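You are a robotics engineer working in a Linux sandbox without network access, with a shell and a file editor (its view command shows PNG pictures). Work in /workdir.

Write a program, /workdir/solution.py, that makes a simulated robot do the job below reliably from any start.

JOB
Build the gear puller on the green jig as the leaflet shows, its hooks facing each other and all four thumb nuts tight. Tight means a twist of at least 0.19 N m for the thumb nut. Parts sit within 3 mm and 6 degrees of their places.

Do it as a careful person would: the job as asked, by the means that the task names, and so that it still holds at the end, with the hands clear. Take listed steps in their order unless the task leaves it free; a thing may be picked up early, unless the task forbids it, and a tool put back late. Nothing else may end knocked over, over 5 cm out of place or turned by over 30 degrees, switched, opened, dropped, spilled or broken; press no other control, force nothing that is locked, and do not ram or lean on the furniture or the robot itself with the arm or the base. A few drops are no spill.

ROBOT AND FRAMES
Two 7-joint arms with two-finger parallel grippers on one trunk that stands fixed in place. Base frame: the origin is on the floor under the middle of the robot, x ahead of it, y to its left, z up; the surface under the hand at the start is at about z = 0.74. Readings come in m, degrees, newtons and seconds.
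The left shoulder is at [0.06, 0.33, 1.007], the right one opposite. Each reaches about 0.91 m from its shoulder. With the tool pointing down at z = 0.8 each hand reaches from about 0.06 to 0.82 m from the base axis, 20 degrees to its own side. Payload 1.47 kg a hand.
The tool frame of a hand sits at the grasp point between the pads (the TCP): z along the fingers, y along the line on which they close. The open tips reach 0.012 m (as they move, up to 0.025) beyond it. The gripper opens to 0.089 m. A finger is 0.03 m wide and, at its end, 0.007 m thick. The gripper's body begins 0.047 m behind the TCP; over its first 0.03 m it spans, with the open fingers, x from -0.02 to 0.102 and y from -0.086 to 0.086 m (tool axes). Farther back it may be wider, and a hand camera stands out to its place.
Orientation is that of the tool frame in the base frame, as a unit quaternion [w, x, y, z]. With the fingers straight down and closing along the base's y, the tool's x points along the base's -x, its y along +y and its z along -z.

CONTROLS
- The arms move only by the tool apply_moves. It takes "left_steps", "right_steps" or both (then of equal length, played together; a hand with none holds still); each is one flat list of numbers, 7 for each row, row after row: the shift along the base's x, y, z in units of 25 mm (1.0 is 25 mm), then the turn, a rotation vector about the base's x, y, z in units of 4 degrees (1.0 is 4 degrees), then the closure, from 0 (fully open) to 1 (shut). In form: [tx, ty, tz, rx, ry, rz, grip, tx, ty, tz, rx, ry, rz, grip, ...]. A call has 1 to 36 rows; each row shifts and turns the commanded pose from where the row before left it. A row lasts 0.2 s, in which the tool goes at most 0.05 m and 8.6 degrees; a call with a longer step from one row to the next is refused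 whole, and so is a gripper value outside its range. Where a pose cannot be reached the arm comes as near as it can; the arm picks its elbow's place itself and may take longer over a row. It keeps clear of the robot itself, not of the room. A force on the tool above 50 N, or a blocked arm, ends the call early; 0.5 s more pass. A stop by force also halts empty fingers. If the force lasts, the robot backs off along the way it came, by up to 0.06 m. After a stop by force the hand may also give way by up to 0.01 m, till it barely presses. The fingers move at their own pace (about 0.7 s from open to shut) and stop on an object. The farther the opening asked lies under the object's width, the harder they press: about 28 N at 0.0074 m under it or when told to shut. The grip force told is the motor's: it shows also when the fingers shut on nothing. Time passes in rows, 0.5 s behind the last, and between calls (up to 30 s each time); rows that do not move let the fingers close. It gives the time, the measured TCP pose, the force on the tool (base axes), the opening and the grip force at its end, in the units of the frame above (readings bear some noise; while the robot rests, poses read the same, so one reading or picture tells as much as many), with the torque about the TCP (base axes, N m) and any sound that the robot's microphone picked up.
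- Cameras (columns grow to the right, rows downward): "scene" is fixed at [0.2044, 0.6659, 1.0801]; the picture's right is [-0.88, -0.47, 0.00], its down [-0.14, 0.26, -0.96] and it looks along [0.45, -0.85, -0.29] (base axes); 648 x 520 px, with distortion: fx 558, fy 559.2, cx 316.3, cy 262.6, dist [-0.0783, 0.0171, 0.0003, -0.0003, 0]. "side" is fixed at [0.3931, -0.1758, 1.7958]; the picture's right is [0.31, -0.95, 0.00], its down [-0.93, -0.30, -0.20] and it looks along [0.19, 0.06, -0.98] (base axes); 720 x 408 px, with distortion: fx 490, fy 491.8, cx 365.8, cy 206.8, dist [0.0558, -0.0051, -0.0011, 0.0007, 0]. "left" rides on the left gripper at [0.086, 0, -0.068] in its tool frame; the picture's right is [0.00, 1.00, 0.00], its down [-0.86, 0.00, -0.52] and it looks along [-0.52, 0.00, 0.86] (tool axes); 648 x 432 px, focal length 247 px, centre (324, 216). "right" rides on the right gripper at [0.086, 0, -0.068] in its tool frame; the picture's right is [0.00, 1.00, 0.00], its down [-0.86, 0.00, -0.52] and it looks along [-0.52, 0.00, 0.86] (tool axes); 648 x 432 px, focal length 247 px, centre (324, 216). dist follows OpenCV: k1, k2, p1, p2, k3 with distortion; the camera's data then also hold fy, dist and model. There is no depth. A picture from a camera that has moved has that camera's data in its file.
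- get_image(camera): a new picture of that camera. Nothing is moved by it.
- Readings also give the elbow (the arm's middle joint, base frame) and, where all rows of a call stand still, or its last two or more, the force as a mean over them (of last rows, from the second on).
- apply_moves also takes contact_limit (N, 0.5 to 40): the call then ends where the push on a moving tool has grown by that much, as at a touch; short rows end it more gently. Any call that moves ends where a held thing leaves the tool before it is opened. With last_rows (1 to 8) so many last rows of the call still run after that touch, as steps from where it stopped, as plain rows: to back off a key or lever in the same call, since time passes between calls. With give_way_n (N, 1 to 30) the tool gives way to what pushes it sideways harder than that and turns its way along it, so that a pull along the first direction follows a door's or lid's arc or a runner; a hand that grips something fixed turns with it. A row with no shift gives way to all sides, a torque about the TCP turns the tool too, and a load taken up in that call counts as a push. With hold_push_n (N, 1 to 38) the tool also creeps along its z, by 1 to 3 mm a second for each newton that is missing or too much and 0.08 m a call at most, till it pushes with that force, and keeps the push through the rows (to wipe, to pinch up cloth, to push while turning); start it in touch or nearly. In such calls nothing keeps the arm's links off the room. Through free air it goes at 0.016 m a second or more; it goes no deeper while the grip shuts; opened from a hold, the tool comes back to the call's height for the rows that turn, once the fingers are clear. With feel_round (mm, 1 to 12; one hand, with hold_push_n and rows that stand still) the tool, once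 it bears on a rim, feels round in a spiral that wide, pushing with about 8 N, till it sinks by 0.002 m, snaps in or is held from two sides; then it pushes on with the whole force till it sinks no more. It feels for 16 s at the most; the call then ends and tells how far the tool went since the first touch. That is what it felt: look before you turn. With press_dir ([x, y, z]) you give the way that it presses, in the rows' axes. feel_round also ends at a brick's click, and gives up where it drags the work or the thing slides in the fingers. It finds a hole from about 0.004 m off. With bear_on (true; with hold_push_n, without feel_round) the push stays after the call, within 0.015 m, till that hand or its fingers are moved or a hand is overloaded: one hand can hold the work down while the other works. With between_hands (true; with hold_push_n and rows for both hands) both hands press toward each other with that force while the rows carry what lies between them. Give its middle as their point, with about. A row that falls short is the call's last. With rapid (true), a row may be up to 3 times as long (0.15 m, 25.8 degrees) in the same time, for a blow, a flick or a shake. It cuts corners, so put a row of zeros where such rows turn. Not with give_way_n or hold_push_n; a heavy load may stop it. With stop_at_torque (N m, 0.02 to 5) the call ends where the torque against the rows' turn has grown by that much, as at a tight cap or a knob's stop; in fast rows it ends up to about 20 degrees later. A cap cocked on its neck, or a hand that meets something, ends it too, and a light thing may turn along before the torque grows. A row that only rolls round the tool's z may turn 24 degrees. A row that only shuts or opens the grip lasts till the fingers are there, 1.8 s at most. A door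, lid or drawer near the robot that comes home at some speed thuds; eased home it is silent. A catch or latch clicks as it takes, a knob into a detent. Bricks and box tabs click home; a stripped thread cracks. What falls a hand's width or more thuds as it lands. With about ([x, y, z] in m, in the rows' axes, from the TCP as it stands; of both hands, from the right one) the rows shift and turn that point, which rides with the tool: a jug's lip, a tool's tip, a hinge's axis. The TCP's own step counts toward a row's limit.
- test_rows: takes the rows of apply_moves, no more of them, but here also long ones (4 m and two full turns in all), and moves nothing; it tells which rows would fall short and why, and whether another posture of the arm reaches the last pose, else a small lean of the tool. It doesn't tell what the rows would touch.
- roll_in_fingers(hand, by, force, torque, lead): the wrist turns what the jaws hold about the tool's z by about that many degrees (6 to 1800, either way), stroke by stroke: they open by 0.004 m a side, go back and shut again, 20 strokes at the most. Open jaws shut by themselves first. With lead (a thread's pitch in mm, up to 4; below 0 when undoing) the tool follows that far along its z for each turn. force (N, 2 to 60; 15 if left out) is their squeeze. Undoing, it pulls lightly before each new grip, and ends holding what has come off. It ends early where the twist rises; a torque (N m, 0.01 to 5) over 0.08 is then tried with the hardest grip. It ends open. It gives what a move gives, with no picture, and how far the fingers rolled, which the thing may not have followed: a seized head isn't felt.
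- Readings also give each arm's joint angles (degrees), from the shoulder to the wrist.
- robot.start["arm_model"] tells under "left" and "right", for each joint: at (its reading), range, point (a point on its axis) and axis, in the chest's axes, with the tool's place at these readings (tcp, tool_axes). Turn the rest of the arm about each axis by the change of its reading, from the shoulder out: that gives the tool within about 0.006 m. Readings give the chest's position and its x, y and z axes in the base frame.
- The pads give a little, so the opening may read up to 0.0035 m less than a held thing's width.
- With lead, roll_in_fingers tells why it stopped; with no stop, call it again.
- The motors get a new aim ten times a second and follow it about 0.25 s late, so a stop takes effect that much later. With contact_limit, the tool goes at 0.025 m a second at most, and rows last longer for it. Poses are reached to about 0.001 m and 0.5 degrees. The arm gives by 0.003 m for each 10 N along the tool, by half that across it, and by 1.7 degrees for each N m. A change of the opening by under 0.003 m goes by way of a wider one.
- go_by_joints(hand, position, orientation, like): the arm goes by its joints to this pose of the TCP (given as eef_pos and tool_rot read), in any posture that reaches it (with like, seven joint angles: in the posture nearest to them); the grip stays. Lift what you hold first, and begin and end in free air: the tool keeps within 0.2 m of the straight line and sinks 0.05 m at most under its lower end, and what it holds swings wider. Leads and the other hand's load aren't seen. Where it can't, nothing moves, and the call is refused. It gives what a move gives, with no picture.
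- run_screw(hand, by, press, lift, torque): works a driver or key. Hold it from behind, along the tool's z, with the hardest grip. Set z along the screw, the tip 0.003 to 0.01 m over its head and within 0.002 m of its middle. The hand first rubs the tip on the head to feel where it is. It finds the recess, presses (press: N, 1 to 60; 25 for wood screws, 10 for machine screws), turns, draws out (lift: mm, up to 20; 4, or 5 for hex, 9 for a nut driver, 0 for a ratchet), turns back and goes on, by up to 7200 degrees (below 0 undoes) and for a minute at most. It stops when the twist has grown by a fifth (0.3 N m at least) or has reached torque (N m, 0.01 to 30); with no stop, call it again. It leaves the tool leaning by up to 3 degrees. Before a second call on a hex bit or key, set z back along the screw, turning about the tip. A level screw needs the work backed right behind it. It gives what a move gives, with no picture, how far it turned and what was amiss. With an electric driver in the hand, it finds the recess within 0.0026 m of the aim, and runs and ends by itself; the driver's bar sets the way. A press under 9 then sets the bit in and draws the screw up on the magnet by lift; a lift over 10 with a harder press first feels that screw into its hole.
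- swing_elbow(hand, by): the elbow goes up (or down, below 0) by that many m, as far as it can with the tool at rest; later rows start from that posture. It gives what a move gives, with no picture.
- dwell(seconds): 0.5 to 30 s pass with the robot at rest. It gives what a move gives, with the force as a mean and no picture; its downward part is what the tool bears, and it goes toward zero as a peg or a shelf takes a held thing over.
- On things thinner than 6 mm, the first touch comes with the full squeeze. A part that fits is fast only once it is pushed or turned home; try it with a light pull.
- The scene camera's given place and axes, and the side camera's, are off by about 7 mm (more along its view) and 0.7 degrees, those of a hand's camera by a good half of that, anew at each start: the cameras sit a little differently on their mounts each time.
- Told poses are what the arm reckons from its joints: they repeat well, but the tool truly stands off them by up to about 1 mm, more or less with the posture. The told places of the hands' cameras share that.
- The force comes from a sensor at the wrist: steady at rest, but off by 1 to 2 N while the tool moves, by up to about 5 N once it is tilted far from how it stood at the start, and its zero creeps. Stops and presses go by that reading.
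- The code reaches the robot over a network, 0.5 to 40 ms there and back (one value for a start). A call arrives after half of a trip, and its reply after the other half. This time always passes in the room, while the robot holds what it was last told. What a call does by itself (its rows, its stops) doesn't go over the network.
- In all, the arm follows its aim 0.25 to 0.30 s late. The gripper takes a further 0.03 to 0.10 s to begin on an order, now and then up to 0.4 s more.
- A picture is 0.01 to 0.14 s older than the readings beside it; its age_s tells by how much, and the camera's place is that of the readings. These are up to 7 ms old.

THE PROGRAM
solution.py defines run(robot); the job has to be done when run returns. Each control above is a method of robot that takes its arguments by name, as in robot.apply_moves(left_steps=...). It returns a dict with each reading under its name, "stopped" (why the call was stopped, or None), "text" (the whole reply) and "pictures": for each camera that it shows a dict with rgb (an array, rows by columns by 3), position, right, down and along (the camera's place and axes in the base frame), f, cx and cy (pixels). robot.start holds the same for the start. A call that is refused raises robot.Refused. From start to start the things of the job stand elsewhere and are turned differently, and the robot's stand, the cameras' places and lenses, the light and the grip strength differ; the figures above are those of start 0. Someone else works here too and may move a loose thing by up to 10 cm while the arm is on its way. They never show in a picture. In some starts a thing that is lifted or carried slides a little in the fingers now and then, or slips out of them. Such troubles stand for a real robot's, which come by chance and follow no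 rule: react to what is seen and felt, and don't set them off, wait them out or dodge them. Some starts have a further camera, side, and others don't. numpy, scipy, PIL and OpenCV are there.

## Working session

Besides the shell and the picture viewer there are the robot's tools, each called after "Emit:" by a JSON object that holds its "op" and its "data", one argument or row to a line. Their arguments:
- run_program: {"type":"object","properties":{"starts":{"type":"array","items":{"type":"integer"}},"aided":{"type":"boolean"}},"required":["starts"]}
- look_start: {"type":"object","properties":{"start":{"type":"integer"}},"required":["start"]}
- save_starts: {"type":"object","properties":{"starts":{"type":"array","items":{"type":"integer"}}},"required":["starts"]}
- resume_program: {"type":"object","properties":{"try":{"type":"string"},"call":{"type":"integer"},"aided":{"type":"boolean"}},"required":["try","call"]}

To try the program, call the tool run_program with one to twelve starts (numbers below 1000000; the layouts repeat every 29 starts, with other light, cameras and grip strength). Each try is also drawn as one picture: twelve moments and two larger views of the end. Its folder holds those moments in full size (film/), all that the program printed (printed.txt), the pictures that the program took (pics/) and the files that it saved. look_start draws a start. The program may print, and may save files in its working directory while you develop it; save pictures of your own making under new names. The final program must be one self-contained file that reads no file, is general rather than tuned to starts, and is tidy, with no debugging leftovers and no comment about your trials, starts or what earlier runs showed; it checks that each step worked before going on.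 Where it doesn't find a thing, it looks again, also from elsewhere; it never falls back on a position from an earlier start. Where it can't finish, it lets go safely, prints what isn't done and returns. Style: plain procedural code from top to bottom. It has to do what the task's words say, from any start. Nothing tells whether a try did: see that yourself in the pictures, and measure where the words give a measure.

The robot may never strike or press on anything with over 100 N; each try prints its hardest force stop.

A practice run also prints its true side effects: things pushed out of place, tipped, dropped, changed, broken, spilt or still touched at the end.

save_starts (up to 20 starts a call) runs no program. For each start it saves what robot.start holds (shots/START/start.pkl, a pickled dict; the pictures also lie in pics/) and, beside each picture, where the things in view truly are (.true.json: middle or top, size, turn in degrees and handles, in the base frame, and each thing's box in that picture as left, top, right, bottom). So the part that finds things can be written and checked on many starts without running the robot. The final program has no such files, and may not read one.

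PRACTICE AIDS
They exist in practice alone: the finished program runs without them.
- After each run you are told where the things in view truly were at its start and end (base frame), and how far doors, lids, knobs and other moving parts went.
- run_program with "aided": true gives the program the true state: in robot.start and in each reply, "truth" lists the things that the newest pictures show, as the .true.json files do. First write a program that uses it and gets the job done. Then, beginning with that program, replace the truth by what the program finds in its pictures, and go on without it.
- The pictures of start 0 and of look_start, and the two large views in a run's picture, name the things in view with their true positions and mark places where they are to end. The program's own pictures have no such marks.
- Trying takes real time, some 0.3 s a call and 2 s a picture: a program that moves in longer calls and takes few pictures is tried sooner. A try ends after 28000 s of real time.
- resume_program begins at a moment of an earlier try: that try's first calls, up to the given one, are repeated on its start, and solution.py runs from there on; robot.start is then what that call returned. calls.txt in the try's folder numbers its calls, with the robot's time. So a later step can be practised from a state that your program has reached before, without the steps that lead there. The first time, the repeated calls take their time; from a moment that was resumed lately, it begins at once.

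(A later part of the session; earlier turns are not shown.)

```bash
cd /workdir && cat src/a_geometry.py src/b_shapes.py src/c_fit.py
```

```text
from functools import lru_cache
from itertools import product

import cv2
import numpy as np
from scipy import fft
from scipy.spatial import ConvexHull
from scipy.spatial.distance import cdist
from scipy.spatial.transform import Rotation

MM = 0.001
UP = np.array([0.0, 0.0, 1.0])


# ---------------------------------------------------------------- poses (4 x 4 matrices)

def pose(at=(0, 0, 0), turn=(0, 0, 0)):
    """A pose from a place and a rotation vector in degrees."""
    out = np.eye(4)
    out[:3, :3] = cv2.Rodrigues(np.radians(np.array(turn, float)))[0]
    out[:3, 3] = at
    return out


def flat(x, y, z, yaw=0.0):
    return pose((x, y, z), (0, 0, yaw))


def inverse(frame):
    out = np.eye(4)
    out[:3, :3] = frame[:3, :3].T
    out[:3, 3] = -frame[:3, :3].T @ frame[:3, 3]
    return out


def apply(frame, points):
    return np.asarray(points) @ frame[:3, :3].T + frame[:3, 3]


def shifted(frame, by):
    out = frame.copy()
    out[:3, 3] += by
    return out


def turn_between(start, end):
    """The rotation vector (degrees, outer axes) that turns one pose into another."""
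    return Rotation.from_matrix(end[:3, :3] @ start[:3, :3].T).as_rotvec(degrees=True)


def azimuth(vector):
    return np.degrees(np.arctan2(vector[1], vector[0]))


def wrapped(angle, period=360):
    return (angle + period / 2) % period - period / 2


def length(vector):
    return np.linalg.norm(vector)


def unit(vector):
    return vector / np.linalg.norm(vector, axis=-1, keepdims=True)


def raised(frame, by):
    return shifted(frame, UP * by)


def swung(frame, point, angle):
    """A pose turned about the upright through a point."""
    return pose(point, UP * angle) @ pose(-point) @ frame


# ---------------------------------------------------------------- shapes, given in mm

def arc(radius, x=0.0, y=0.0, count=24, start=0.0, span=None):
    steps = np.arange(count) * (360 / count if span is None else span / (count - 1))
    angles = np.radians(start + steps)
    return np.column_stack([x + radius * np.cos(angles), y + radius * np.sin(angles)])


def oblong(x0, x1, y0, y1):
    return np.array([[x0, y0], [x1, y0], [x1, y1], [x0, y1]], float)


def at_height(outline, z):
    return np.column_stack([outline, np.full(len(outline), z)])


def prism(outline, z0, z1):
    return np.vstack([at_height(outline, z0), at_height(outline, z1)])


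def solid_shape(pieces):
    """Convex pieces as their faces' planes and their corners."""
    planes = [np.unique(ConvexHull(piece).equations.round(5), axis=0) * [1, 1, 1, MM] for piece in pieces]
    return {"solids": planes, "pieces": [piece * MM for piece in pieces], "corners": np.vstack(pieces) * MM}


def make_shape(pieces, holes=(), spacing=1.5):
    """Convex pieces and the rims of holes, as solids and as points along their edges.

    Each edge point has its direction and the normals of the two faces that meet there.
    """
    edges, shape = [], solid_shape(pieces)
    for number, piece in enumerate(pieces):
        hull = ConvexHull(piece)
        for face, (corners, beside) in enumerate(zip(hull.simplices, hull.neighbors)):
            for k, other in enumerate(beside):
                first, second = hull.equations[face, :3], hull.equations[other, :3]
                if other > face and first @ second < 0.9999:
                    edges.append((piece[corners[k - 1]], piece[corners[k - 2]], first, second, number))
    for outline, z, normal in holes:
        rim = at_height(outline, z)
        for a, b in zip(rim, np.roll(rim, -1, axis=0)):
            edges.append((a, b, normal * UP, unit(np.cross(UP, b - a)), -1))
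    rows = []
    for a, b, first, second, number in edges:
        count = max(1, round(length(b - a) / spacing))
        for share in (np.arange(count) + 0.5) / count:
            rows.append([*(a + share * (b - a)), *unit(b - a), *first, *second, length(b - a) / count, number])
    rows = np.array(rows)
    for number, solid in enumerate(shape["solids"]):
        covered = (rows[:, :3] * MM @ solid[:, :3].T + solid[:, 3]).max(axis=1) < 0.1 * MM
        rows = rows[~covered | (rows[:, 13] == number) | (rows[:, 13] < 0)]
    return {"points": rows[:, :3] * MM, "along": rows[:, 3:6], "first": rows[:, 6:9], "second": rows[:, 9:12],
            "weight": rows[:, 12] / spacing, **shape}


def wire_shape(lines):
    """A shape of straight edges that always show, each given as (start, end, number of points) and mirrored in y."""
    points, along = [], []
    for (start, end, count), mirror in product(lines, np.array([[1, 1, 1], [1, -1, 1]])):
        points += list(np.linspace(start * mirror, end * mirror, 2 * count + 1)[1::2])
        along += [unit(end * mirror - start * mirror)] * count
    facing = np.tile([1.0, 0, 0], (len(points), 1))
    return {"points": np.array(points) * MM, "along": np.array(along), "first": facing, "second": -facing,
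            "weight": np.ones(len(points)), "solids": []}


def placed_shape(shape, frame):
    """The same shape, given in a frame in which it has this pose."""
    return {"weight": shape["weight"], "solids": [solid @ inverse(frame) for solid in shape["solids"]],
            "pieces": [apply(frame, piece) for piece in shape["pieces"]],
            **{key: apply(frame, shape[key]) for key in ("points", "corners")},
            **{key: shape[key] @ frame[:3, :3].T for key in ("along", "first", "second")}}


# ---------------------------------------------------------------- the parts, the jig and the gripper

TABLE = 0.74
JIG_TOP = 0.752
FAR_POCKET, NEAR_POCKET = np.array([64.5, 32.0]), np.array([15.0, 56.0])
BOLT_HEAD, BOLT_LENGTH, STRAP_THICK, LEG_THICK, NUT_HEIGHT = 5.3, 39.3, 4.0, 16.0, 15.0
RAIL_TOP = 0.755
FLOORS = (TABLE, JIG_TOP, RAIL_TOP)
LEAFLET_WIDTH, LEAFLET_SLOPE = 0.42, 2.55
THREAD_PITCH = 1.25


def across_x(radius, x, z, count=16):
    return np.column_stack([np.full(count, x), arc(radius, count=count) + [0, z]])


def leg_shape():
    """A leg with its eye at the origin, its shank along -x and its hook towards +y."""
    shank = np.vstack([arc(9.3, count=17, start=-100, span=200), [[-12, 8.1], [-85, 5.3], [-85, -5.3], [-12, -8.1]]])
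    foot = np.array([[-85, 5.3], [-92.2, 19.3], [-94.6, 19.0], [-96.6, -1.8], [-91.6, -5.4], [-85, -5.3]])
    return make_shape([prism(outline, 0.5, 15.5) for outline in (shank, foot)],
                      [(arc(5.1, count=16), 16, 1), (arc(5.1, count=16), 0, -1)])


def jig_shape():
    pieces, holes = [prism(oblong(-86, 86, -84, 84), -12, 0)], []
    for side in (1, -1):
        pieces.append(prism(oblong(-56, -44, side * 40, side * 76), 0, 4))
        for y in (45.7, 70.3):
            pieces.append(np.vstack([at_height(arc(3, -50, side * y, 12), 4), at_height(arc(2, -50, side * y, 12), 14)]))
        for x, y in (FAR_POCKET, NEAR_POCKET):
            holes.append((arc(8.78, x, side * y, 6, 30), 0, 1))
    return make_shape(pieces, holes, 2.0)


STRAP_OUTLINE = np.vstack([arc(10, 27.5, 0, 13, -90, 180), arc(10, -27.5, 0, 13, 90, 180)])
YOKE_OUTLINE = np.vstack([arc(9.8, 0, 32, 13, 5, 170), [[-13, 9.5], [-13, -9.5]],
                          arc(9.8, 0, -32, 13, 185, 170), [[13, -9.5], [13, 9.5]]])
SHAPES = {
    "bolt": make_shape([prism(arc(7.3, count=6), 0, BOLT_HEAD),
                        np.vstack([prism(arc(3.95, count=20), BOLT_HEAD, 37.3), at_height(arc(2.95, count=20), BOLT_LENGTH)])]),
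    "nut": make_shape([prism(arc(11.5, count=32), 3.8, NUT_HEIGHT), prism(arc(8), 0, 3.8)],
                      [(arc(4.2, count=16), NUT_HEIGHT, 1), (arc(4.2, count=16), 0, -1)]),
    "strap": make_shape([prism(STRAP_OUTLINE, 0.5, 3.5)], [(arc(4.9, x, 0, 16), 3.5, 1) for x in (27.5, -27.5)]),
    "yoke": make_shape([prism(YOKE_OUTLINE, 0.4, 15.5),
                        np.vstack([across_x(0.5, -68, 8), across_x(5.2, -58, 8), across_x(5.2, 52.2, 8)]),
                        np.vstack([across_x(7.5, 52.2, 8, 6), across_x(7.5, 65.7, 8, 6)])],
                       [(arc(5.1, 0, y, 16), 16, 1) for y in (32, -32)]),
    "leg": leg_shape(),
    "jig": jig_shape(),
    "rest": make_shape([prism(oblong(-100, 100, -25, 25), 0, 5)] + [prism(oblong(-100, 100, y, y + 8), 5, 14.4) for y in (-20, 12)]),
}

# The ways in which a part may lie, as its pose over the floor. A kind's last word names the part.
FALLEN = {"lying bolt": pose((-0.020, 0, 0.0069), (0, 94.5, 0)) @ flat(0, 0, 0, 30),
          "lying nut": pose((-0.0095, 0, 0.0116), (0, 90, 0)),
          "upturned nut": pose((0, 0, NUT_HEIGHT * MM), (0, 180, 0)),
          "hook-up leg": pose((0, 0, 0.0093), (0, -2.4, 0)) @ pose((0, 0.008, 0), (90, 0, 0)),
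          "hook-down leg": pose((0, 0, 0.0093), (0, 6.2, 0)) @ pose((0, -0.008, 0), (-90, 0, 0))}
LIES = {"yoke": pose(), "left leg": pose((0, 0, LEG_THICK * MM), (180, 0, 0)), "right leg": pose(),
        "nut": pose(), "strap": pose(), "bolt": pose(), **FALLEN}
MIRRORED = {"left leg": "right leg", "right leg": "left leg"}
SHAPES.update({kind: placed_shape(SHAPES[kind.split()[-1]], frame) for kind, frame in LIES.items()})

MOUNT = pose((0.0862, 0, -0.0676))
MOUNT[:3, :3] = np.transpose([[0, 1, 0], [-0.85587, 0, -0.5172], [-0.5172, 0, 0.85587]])
WIDE_OPEN = 0.0889


def tip_reach(opening):
    """How far the fingertips reach beyond the TCP at this opening."""
    return np.sqrt(0.055 ** 2 - (opening / 2 - 0.009) ** 2) - 0.030


def finger_pieces(opening):
    """The fingers, their links and the palm as convex pieces, in mm in the tool's frame."""
    pad, tip = opening / 2 / MM, tip_reach(opening) / MM
    pieces = [prism(oblong(-38, 38, -60, 60), -140, -51)]
    for side in (1, -1):
        pieces.append(prism(oblong(-15.5, 15.5, side * pad, side * (pad + 7)), tip - 38, tip))
        pieces.append(prism(oblong(-8, 8, side * (pad + 1), side * (pad + 14.5)), tip - 42, tip - 14))
        pieces.append(np.vstack([at_height(oblong(-16, 16, side * (pad + 1), side * (pad + 15)), tip - 40),
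                                 at_height(oblong(-16, 16, side * (pad + 3), side * (pad + 29)), tip - 58),
                                 at_height(oblong(-20, 20, side * 10, side * 58), -75)]))
    return pieces


# ---------------------------------------------------------------- fitting shapes to the edges in pictures

def to_pixels(picture, points):
    """Pixels of points that are given in the camera's frame."""
    return points[..., :2] / np.maximum(points[..., 2:], MM) * picture["f"] + picture["centre"]


def hidden(points, eye, solids, margin):
    """Which points have one of the solids, grown by the margin, between them and the eye."""
    out = np.zeros(len(points), bool)
    for solid in solids:
        room = margin - points @ solid[:, :3].T - solid[:, 3]
        rate = (eye - points) @ solid[:, :3].T
        share = room / np.where(np.abs(rate) < 1e-9, 1e-9, rate)
        enter = np.where(rate <= -1e-9, share, 0).max(axis=1, initial=0)
        leave = np.where(rate > -1e-9, share, 1).min(axis=1, initial=1)
        out |= enter < leave
    return out


def visible_edges(picture, shape, frame, blockers):
    """The edge points that show when the shape has this pose in the camera's frame."""
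    eye = inverse(frame)[:3, 3]
    sight = unit(eye - shape["points"])
    first, second = (sight * shape["first"]).sum(axis=1), (sight * shape["second"]).sum(axis=1)
    sharp = (shape["first"] * shape["second"]).sum(axis=1) < 0.6
    outline = first * second < 0
    shown = np.flatnonzero(outline | (sharp & (first > 0) & (second > 0)))
    shown = shown[~hidden(shape["points"][shown], eye, shape["solids"], -0.3 * MM)]
    seen = apply(frame, shape["points"][shown])
    pixels = to_pixels(picture, seen)
    keep = ((pixels > 3) & (pixels < np.array(picture["rgb"].shape[1::-1]) - 4)).all(axis=1)
    for other, place in blockers:
        back = inverse(place)
        keep[keep] = ~hidden(apply(back, seen[keep]), back[:3, 3], other["solids"], 0.8 * MM)
    return shown[keep]


def find_edges(picture, shape, frame, shown, span):
    """Looks across each shown edge point for steps in colour, up to span pixels off."""
    points = shape["points"][shown]
    pixels = to_pixels(picture, apply(frame, points))
    run = to_pixels(picture, apply(frame, points + MM * shape["along"][shown])) - pixels
    along = unit(run + 1e-9)
    across = along[:, ::-1] * [1, -1]
    offsets = np.arange(-span - 1.5, span + 1.6, 0.5)
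    grid = pixels[:, None] + offsets[:, None] * across[:, None]
    colour = sum(cv2.remap(picture["smooth"], (grid + side * along[:, None]).astype(np.float32), None,
                           cv2.INTER_CUBIC, borderMode=cv2.BORDER_REPLICATE) for side in (-0.8, 0, 0.8)) / 3
    step = np.linalg.norm(colour[:, 2:] - colour[:, :-2], axis=2)
    left, middle, right = step[:, :-2], step[:, 1:-1], step[:, 2:]
    peak = (middle > left) & (middle >= right)
    where = offsets[2:-2] + 0.25 * (right - left) / np.maximum(2 * middle - left - right, 1e-6)
    contrast = middle / (colour[:, 2:-2].mean(axis=2) + 40)
    strength = np.where(peak, contrast ** 2 / (contrast ** 2 + 0.1 ** 2), 0)
    weight = shape["weight"][shown] * np.minimum(np.linalg.norm(run, axis=1), 2.0)
    return pixels, across, np.where(peak, where, 0), strength, weight


def fit(terms, spread, spans=(4, 2, 1.5)):
    """Finds the values that lay shapes on their edges in pictures.

    A term is (picture, shape, function from the values to the pose in the camera's frame, blockers).
    The values start at zero and are expected within spread. Gives the values, the share of each
    term's edges that was found, and the values' standard errors.
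    """
    spread = np.array(spread, float)
    values, nudges = np.zeros(len(spread)), np.diag(spread) * 0.01
    for span in spans:
        slopes, offers, strengths, weights, owners = [], [], [], [], []
        for number, (picture, shape, frame_of, blockers) in enumerate(terms):
            frame = frame_of(values)
            shown = visible_edges(picture, shape, frame, blockers)
            if len(shown):
                pixels, across, where, strength, weight = find_edges(picture, shape, frame, shown, span)
                moved = [to_pixels(picture, apply(frame_of(values + n), shape["points"][shown])) for n in nudges]
                slopes.append(((np.array(moved) - pixels) * across).sum(axis=2).T * 100)
                offers.append(where), strengths.append(strength), weights.append(weight)
                owners.append(np.full(len(shown), number))
        if not slopes:
            return values, np.zeros(len(terms)), spread
        slope, offer, strength, weight, owner = map(np.concatenate, (slopes, offers, strengths, weights, owners))
        change, rows = np.zeros(len(spread)), np.arange(len(slope))
        for width in np.geomspace(span * 0.6, max(0.5, span * 0.25), 5):
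            support = strength * np.exp(-0.5 * ((offer - (slope @ change)[:, None]) / width) ** 2)
            best = support.argmax(axis=1)
            trust = support[rows, best] * weight
            normal = slope.T @ (slope * trust[:, None]) + np.eye(len(spread)) * 2
            change = np.linalg.solve(normal, slope.T @ (offer[rows, best] * trust) - 2 * values / spread)
        values = values + change * spread
    found = np.bincount(owner, trust, len(terms)) / np.maximum(np.bincount(owner, weight, len(terms)), 1e-6)
    return values, found, np.sqrt(2 * np.diag(np.linalg.inv(normal))) * spread
```

```bash
cd /workdir && cat src/d_find.py
```

```text
# ---------------------------------------------------------------- finding things in the hands' pictures

FINGER_LINES = [((15.48, 46.2, 9.95), (15.48, 50.3, 9.95), 6), ((15.48, 51.7, 8.45), (15.48, 51.7, -6), 16),
                ((7.48, 58.68, -9), (7.48, 58.68, -27), 20), ((12, 44.72, 10.89), (-11, 44.72, 10.89), 20),
                ((-14.86, 44.72, 6), (-14.86, 44.72, -22), 30), ((6.48, 66, -34.2), (6.48, 78, -46.19), 30)]
LEAFLET_SIDES = [((-3, 210, 0), (70, 210, 186), 60)]
CELL = 1.5 * MM


def loop(outline):
    return np.vstack([outline, outline[:1]])


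def leg_looks(hook):
    outline = np.vstack([arc(9.3, count=13, start=-90, span=180), [[-85, 5.3], [-92.2, 19.3], [-94.6, 19.0], [-96.6, -1.8],
                                                                   [-91.6, -5.4], [-85, -5.3]]])
    return {"origin": 0.044, "yaws": range(0, 360, 4), "skin": at_height(oblong(-70, -20, -2, 2), 16),
            "outlines": [(15.5, loop(shape * [1, hook] + [44, 0])) for shape in (outline, arc(4.8))]}


def spindle_outline(steps):
    """The outline of a round thing on its side, from (x, radius) along it."""
    return loop(np.vstack([steps, np.array(steps[::-1]) * [1, -1]]))


def brightness(picture):
    return np.log(picture["smooth"] + 25)


def balanced(picture, colours):
    """Red, green and blue, with the table's colour counting as white."""
    return np.moveaxis((colours + 6) / (np.median(picture["smooth"][:200:8, ::8], axis=(0, 1)) + 6), -1, 0)


def brassiness(picture):
    red, green, blue = balanced(picture, picture["smooth"])
    return np.dstack([np.log(np.clip(np.minimum(red, green) / blue, 1.15, 1.9))] * 3) * 2


# How each kind of thing looks from above: its outlines at their heights, its possible turns, points that bear its colour.
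LOOKS = {
    "bolt": {"yaws": [0], "also": (0, 20, 40), "close": (0, 20, -20), "skin": at_height(arc(1.5, count=6), 38),
             "outlines": [(4, loop(arc(7))), (39, loop(arc(3.4)))]},
    "lying bolt": {"yaws": range(0, 360, 8), "skin": at_height(oblong(-10, 12, -2, 2), 8),
                   "outlines": [(5, spindle_outline([(-20, 7), (-14.7, 7), (-14.6, 4), (19, 4)])),
                                (10, spindle_outline([(-20, 3.6), (-14.7, 3.6), (-14.6, 1.8), (3, 1.8)]))]},
    "nut": {"yaws": [0], "skin": at_height(arc(8, count=12), 15),
            "outlines": [(15, loop(arc(radius))) for radius in (11.5, 4.2, 4.2)]},
    "upturned nut": {"yaws": [0], "skin": at_height(arc(6.5, count=12), 15), "favour": 0.14,
                     "outlines": [(11, loop(arc(11.5))), (15, loop(arc(4.2))), (15, loop(arc(4.2)))]},
    "lying nut": {"yaws": range(0, 360, 10), "skin": at_height(oblong(-3, 3, -4, 4), 22), "shade": brassiness, "handicap": -0.06,
                  "outlines": [(12, spindle_outline([(-9.5, 8), (-5.7, 8), (-5.6, 11.5), (5.5, 11.5)]))]},
    "strap": {"yaws": range(0, 180, 5), "skin": at_height(oblong(-15, 15, -4, 4), 4),
              "outlines": [(3, loop(outline)) for outline in (STRAP_OUTLINE, arc(4.7, 27.5), arc(4.7, -27.5))]},
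    "yoke": {"yaws": range(0, 180, 4), "also": (0, 180), "skin": at_height(oblong(-6, 6, -18, 18), 16),
             "outlines": [(15.5, loop(outline)) for outline in (YOKE_OUTLINE, arc(4.8, 0, 32), arc(4.8, 0, -32))]
             + [(8, np.array([[x * 15, y], [x * 55, y]])) for x in (1, -1) for y in (5.2, -5.2)]},
    "left leg": leg_looks(-1),
    "right leg": leg_looks(1),
    "hook-up leg": {"origin": 0.044, "yaws": range(0, 180, 4), "also": (0, 180), "skin": at_height(oblong(-70, -20, -2, 2), 14),
                    "outlines": [(13, loop(oblong(-52, 53, -7.5, 7.5)))]},
    "hook-down leg": {"origin": 0.044, "yaws": range(0, 180, 4), "also": (0, 180), "skin": at_height(oblong(-70, -20, -2, 2), 21),
                      "outlines": [(20, loop(oblong(-52, 53, -7.5, 7.5)))], "handicap": 0.07},
    "jig": {"yaws": range(-42, 43, 3), "skin": at_height(arc(78, count=12), 0), "outlines": [(0, loop(oblong(-86, 86, -84, 84)))]},
}


def family(kind):
    return kind.split()[-1]


def camera_mount(pictures):
    """Where the camera sits on its hand, from the open fingers in its pictures."""
    stack, edges = np.array([picture["smooth"] for picture in pictures]), wire_shape(FINGER_LINES)
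    stages = (stack.max(axis=0), (30, 24, 16, 10, 6, 4)), (stack.mean(axis=0), (3, 2, 1.5))

    def fit_from(mount):
        for blend, spans in stages:
            term = ({**pictures[0], "smooth": blend}, edges, lambda v: inverse(mount @ pose(v[:3], v[3:])), [])
            values, found, _ = fit([term], [6 * MM] * 3 + [0.5] * 3, spans)
            mount = mount @ pose(values[:3], values[3:])
        return mount, found[0]

    return best_of(fit_from(MOUNT @ pose(shift)) for shift in product((0, 6 * MM, -6 * MM), repeat=3))


def set_mount(picture, mount):
    """Gives a picture its camera's pose, and marks what the fingers cover."""
    pieces = finger_pieces(picture["opening"])
    clear = np.ones(picture["rgb"].shape[:2], np.float32)
    for piece in pieces:
        corners = np.clip(to_pixels(picture, apply(inverse(mount), piece * MM)), -9999, 9999)
        cv2.fillConvexPoly(clear, cv2.convexHull(corners.astype(np.int32)), 0)
    picture.update(mount=mount, view=inverse(picture["tool"] @ mount), fingers=(solid_shape(pieces), inverse(mount)),
                   clear=cv2.erode(clear, np.ones((7, 7)), borderValue=0))


def grid(window):
    """The x and y of the cells in a window (x0, x1, y0, y1), rows along x."""
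    return np.meshgrid(np.arange(window[0], window[1], CELL), np.arange(window[2], window[3], CELL), indexing="ij")


def from_above(picture, image, window, z):
    """An image in the picture's pixels, laid out on the window's cells at height z."""
    lens = np.array([[picture["f"], 0, picture["centre"][0]], [0, picture["f"], picture["centre"][1]], [0, 0, 1]])
    warp = lens @ picture["view"][:3] @ [[0, CELL, window[0]], [CELL, 0, window[2]], [0, 0, z], [0, 0, 1]]
    return cv2.warpPerspective(image, warp, grid(window)[0].shape[::-1], flags=cv2.INTER_LINEAR | cv2.WARP_INVERSE_MAP)


def slants(picture, window, z):
    """For each cell, how far it lies aside of the camera for each metre below it, as x + iy."""
    (x, y), eye = grid(window), inverse(picture["view"])[:3, 3]
    return ((x - eye[0] + 1j * (y - eye[1])) / (eye[2] - z) + 1e-9).astype(np.complex64)


def in_sight(picture, points):
    """Which points the leaflet doesn't hide from the camera."""
    to_sheet = np.array([[1, 0], [0, 1], [-1 / LEAFLET_SLOPE, 0]])
    eye, points = (apply(inverse(picture["leaflet"]), at) @ to_sheet for at in (inverse(picture["view"])[:3, 3], points))
    behind = np.maximum(points[..., 0], 0)
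    across = eye[1] + (points[..., 1] - eye[1]) * eye[0] / (eye[0] - behind)
    return (behind == 0) | (np.abs(across) > LEAFLET_WIDTH / 2)


def view_trust(picture, window, z):
    slant, along, (x, y) = slants(picture, window, z), picture["view"][2, :3], grid(window)
    shown = (slant.real * along[0] + slant.imag * along[1] > along[2]) & in_sight(picture, np.dstack([x, y, np.full_like(x, z)]))
    return from_above(picture, picture["clear"], window, z) * shown / (1 + np.abs(slant) ** 4)


def edges_of(image, rows_first, contrast):
    """Edges as complex numbers: the size is the strength, the angle twice the direction."""
    down, right = cv2.Scharr(image, -1, 0, 1) / 16, cv2.Scharr(image, -1, 1, 0) / 16
    edge = ((down + 1j * right if rows_first else right + 1j * down) ** 2).mean(axis=2)
    return -edge / (np.abs(edge) + contrast ** 2)


def edge_field(pictures, window, z, shade=brightness):
    """The edges that lie at height z, as all the pictures show them together."""
    total, weight = 0, 0.1
    for picture in pictures:
        trust = view_trust(picture, window, z)
        total += trust * edges_of(from_above(picture, shade(picture), window, z), True, 0.15)
        weight += trust
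    return total / weight


def shank_field(pictures, window, floor):
    """How well the two sides of an upright bolt show over each cell."""
    total, weight = 0, 0.1
    for picture in pictures:
        plumb, (v, u) = to_pixels(picture, -picture["view"][:3, 2]), np.indices(picture["clear"].shape)
        ray = np.exp(-2j * np.arctan2(v - plumb[1], u - plumb[0]))
        upright = (edges_of(brightness(picture), False, 0.1) * ray).real.astype(np.float32)
        sides = sum(from_above(picture, upright, window, floor + z * MM) for z in range(8, 37, 4)) / 8
        slant, (rows, columns) = slants(picture, window, floor), np.indices(sides.shape, np.float32)
        aside = 1j * slant / np.abs(slant) * np.float32(MM / CELL)
        left, right = (cv2.remap(sides, columns + off * aside.imag, rows + off * aside.real, cv2.INTER_LINEAR) for off in (4, -4))
        trust = view_trust(picture, window, floor + 20 * MM) / (1 + (0.2 / np.maximum(np.abs(slant), 0.01)) ** 2)
        total += trust * (np.minimum(left, right) / 2 + (left + right) / 4)
        weight += trust
    return total / weight


def match_outlines(fields, outlines, yaws):
    """Slides outlines, given as (height, points in mm), over the edge fields. Gives the best score and yaw per cell."""
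    rows, columns = fields[outlines[0][0]].shape
    size = [fft.next_fast_len(cells + 150) for cells in (rows, columns)]
    spectra = {z: fft.fft2(field, size) for z, field in fields.items()}
    best, best_yaw = np.full((rows, columns), -1.0), np.zeros((rows, columns))
    for yaw in yaws:
        patterns, count = {z: np.zeros(size, np.complex64) for z in fields}, 0
        for z, outline in outlines:
            corners = (outline @ [1, 1j]) * np.exp(1j * np.radians(yaw)) * MM / CELL
            way = np.r_[0, np.abs(np.diff(corners)).cumsum()]
            points = np.interp(np.linspace(0, way[-1], int(3 * way[-1]) + 2), way, corners)
            middles, steps = (points[1:] + points[:-1]) / 2, np.diff(points)
            cells = middles.real.round().astype(int), middles.imag.round().astype(int)
            np.add.at(patterns[z], cells, (steps / abs(steps)) ** 2)
            count += len(steps)
        total = sum(spectra[z] * fft.fft2(patterns[z]).conj() for z in fields)
        score = fft.ifft2(total).real[:rows, :columns] / count
        best, best_yaw = np.maximum(best, score), np.where(score > best, yaw, best_yaw)
    return best, best_yaw


def peaks(score, window, count):
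    """The best matches, each as its cell and its x and y."""
    score, out = score.copy(), []
    for _ in range(count):
        row, column = np.unravel_index(score.argmax(), score.shape)
        out.append(((row, column), window[0] + row * CELL, window[2] + column * CELL))
        cv2.circle(score, (int(column), int(row)), int(15 * MM / CELL), -1, -1)
    return out


def best_views(pictures, point, count=4):
    """The pictures that show this point, the nearest first."""
    views = []
    for picture in pictures:
        seen = apply(picture["view"], point)
        u, v = to_pixels(picture, seen).astype(int)
        if 0 <= v < len(picture["clear"]) and 0 <= u < len(picture["clear"].T) and picture["clear"][v, u] and in_sight(picture, point):
            views.append((length(seen), len(views), picture))
    return [picture for _, _, picture in sorted(views)[:count]]


def middle_of(kind, place):
    corners = SHAPES[kind]["corners"]
    return apply(place, (corners.max(axis=0) + corners.min(axis=0)) / 2)


def fit_thing(pictures, kind, place, spans=(4, 2, 1.5), others=(), free=False):
    """Lays a thing on its edges by sliding and turning it on its floor or, if free, in every way.

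    Gives its pose and the share of its edges that was found.
    """
    middle = middle_of(kind, place)

    def moved(values):
        x, y, yaw, z, roll, pitch = np.pad(values, (0, 6 - len(values)))
        return pose(middle + (x, y, z), (roll, pitch, yaw)) @ pose(-middle) @ place

    terms = [(picture, SHAPES[kind], lambda v, view=picture["view"]: view @ moved(v),
              [picture["fingers"]] + [(shape, picture["view"] @ frame) for shape, frame in others])
             for picture in pictures]
    values, found, _ = fit(terms, [4 * MM, 4 * MM, 15 if kind == "bolt" else 5] + [8 * MM, 10, 10] * free, spans)
    return moved(values), found.mean() if len(found) else 0.0


def other_way(kind, place):
    """The kind and the pose of a yoke with its spindle the other way round, or of a leg with its hook on the other side."""
    return (kind, place @ flat(0, 0, 0, 180)) if kind == "yoke" else (MIRRORED[kind], place)


def looks_reversed(picture, kind, place):
    """Whether the ends of a yoke's spindle, or a leg's hook, fit better the other way."""
    def found(kind, place):
        shape = SHAPES[kind]
        ends = {**shape, "weight": shape["weight"] * (np.abs(shape["points"][:, 0]) > (0.045 if kind == "yoke" else 0.08))}
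        term = (picture, ends, lambda v: picture["view"] @ place @ flat(*v), [picture["fingers"]])
        return fit([term], (0.3 * MM, 0.3 * MM, 0.1 * MM, 0.2), (2, 1.5))[1][0]

    return kind in ("yoke", *MIRRORED) and found(*other_way(kind, place)) > found(kind, place) + 0.03


def best_of(fits):
    return max(fits, key=lambda item: item[1])


def fit_fallen(pictures, kind, start):
    """Fits a thing that may have fallen anywhere: flat on one of the floors, or else at any height and slant."""
    centre, fits = middle_of(kind, pose()), []
    for slant in ((0, 0, 0), (0, 22, 0), (0, -22, 0), (28, 0, 0), (-28, 0, 0)):
        fits.append(fit_thing(pictures, kind, start @ pose(centre, slant) @ pose(-centre), (7, 4, 2, 1.5), free=True))
        if fits[-1][1] > 0.5:
            break
    place, found = best_of(fits)
    x, y, z = apply(place, centre)
    offs = [abs(z - centre[2] - floor) for floor in FLOORS]
    fits = [fit_thing(pictures, kind, flat(x, y, floor, azimuth(place[:, 0])) @ pose(centre * (-1, -1, 0)))
            for floor, off in zip(FLOORS, offs) if off < 0.012]
    return best_of(fits + [(place, found - 0.06)] * bool(place[2, 2] < 0.994 or min(offs) > 0.0035))


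def colour_fits(picture, kind, place):
    """Whether a thing is brass, red, green or steel, as its kind should be."""
    pixels = to_pixels(picture, apply(picture["view"] @ place, LOOKS[kind]["skin"] * MM)).astype(np.float32)[None]
    colours = cv2.remap(picture["smooth"], pixels, None, cv2.INTER_LINEAR, borderMode=cv2.BORDER_REPLICATE)[0]
    red, green, blue = balanced(picture, np.median(colours, axis=0))
    steel = blue > 0.85 * red
    return {"nut": not steel and green > 0.55 * red, "yoke": green < 0.6 * red, "jig": green > red,
            "leg": steel and green < 0.8}.get(family(kind), steel and green > 0.3)


def match_kind(pictures, window, kind, floor, earlier):
    """How well a kind of thing fits on a floor at each cell, and at what yaw. Edges in the earlier pictures don't count."""
    looks, fields = LOOKS[kind], {}
    for z in {z for z, _ in looks["outlines"]}:
        now, before = (edge_field(views, window, floor + z * MM, looks.get("shade", brightness)) for views in (pictures, earlier))
        fields[z] = now - before
    score, yaw = match_outlines(fields, looks["outlines"], looks["yaws"])
    if kind == "bolt":
        score = np.sqrt(np.maximum(score, 0) * np.maximum(shank_field(pictures, window, floor), 0)) * 1.7
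    return score, yaw


def search(pictures, window, kind, count, floor=None, earlier=()):
    """Looks for a kind of thing on a floor or, with none given, at any height. Gives what may be one, with a score."""
    looks, heights = LOOKS[kind], [floor] if floor else TABLE + np.array([0, 13, 28, 42]) * MM
    scores, yaws = np.stack([match_kind(pictures, window, kind, height, earlier) for height in heights], axis=-1)
    out = []
    for cell, x, y in peaks(scores.max(axis=2), window, 5 * count):
        match, yaw, z = max(zip(scores[cell], yaws[cell], heights))
        views = best_views(pictures, (x, y, z + 0.01))
        starts = [flat(x, y, z, yaw + more) @ flat(looks.get("origin", 0), 0, 0) for more in looks.get("also", [0])]
        if len(out) < count and match > 0.15 and any(colour_fits(view, kind, starts[0]) for view in views):
            place, _ = best_of((fit_thing if floor else fit_fallen)(views, kind, start) for start in starts)
            found = np.mean([fit_thing([view], kind, place, (3, 1.5))[1] for view in views])
            score = np.cbrt(match * found ** 2) - looks.get("handicap", 0) - 0.07 * (len(views) == 1)
            out.append({"kind": kind, "pose": place, "score": score})
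    return out


def leaflet_foot(pictures, jig):
    """The pose of the leaflet's foot: the long straight edge on the table behind the jig, between the leaflet's sides."""
    window = (jig[0, 3] + 0.14, jig[0, 3] + 0.36, jig[1, 3] - 0.42, jig[1, 3] + 0.42)
    line = np.array([[0, -LEAFLET_WIDTH / 2], [0, LEAFLET_WIDTH / 2]]) / MM
    score, yaws = match_outlines({0: edge_field(pictures, window, TABLE)}, [(0, line)], np.arange(-12, 12.1, 0.5))
    cell, x, y = peaks(score, window, 1)[0]
    sides, fits = wire_shape(LEAFLET_SIDES), []
    for aside in np.arange(-0.042, 0.043, 0.006):
        foot = flat(x, y, TABLE, yaws[cell]) @ flat(0, aside, 0)
        terms = [(picture, sides, lambda v, at=picture["view"] @ foot: at @ flat(*v, 0), [picture["fingers"]]) for picture in pictures]
        values, found, _ = fit(terms, (MM, 4 * MM))
        fits.append((foot @ flat(0, values[1], 0), found.sum()))
    return best_of(fits)[0]
```

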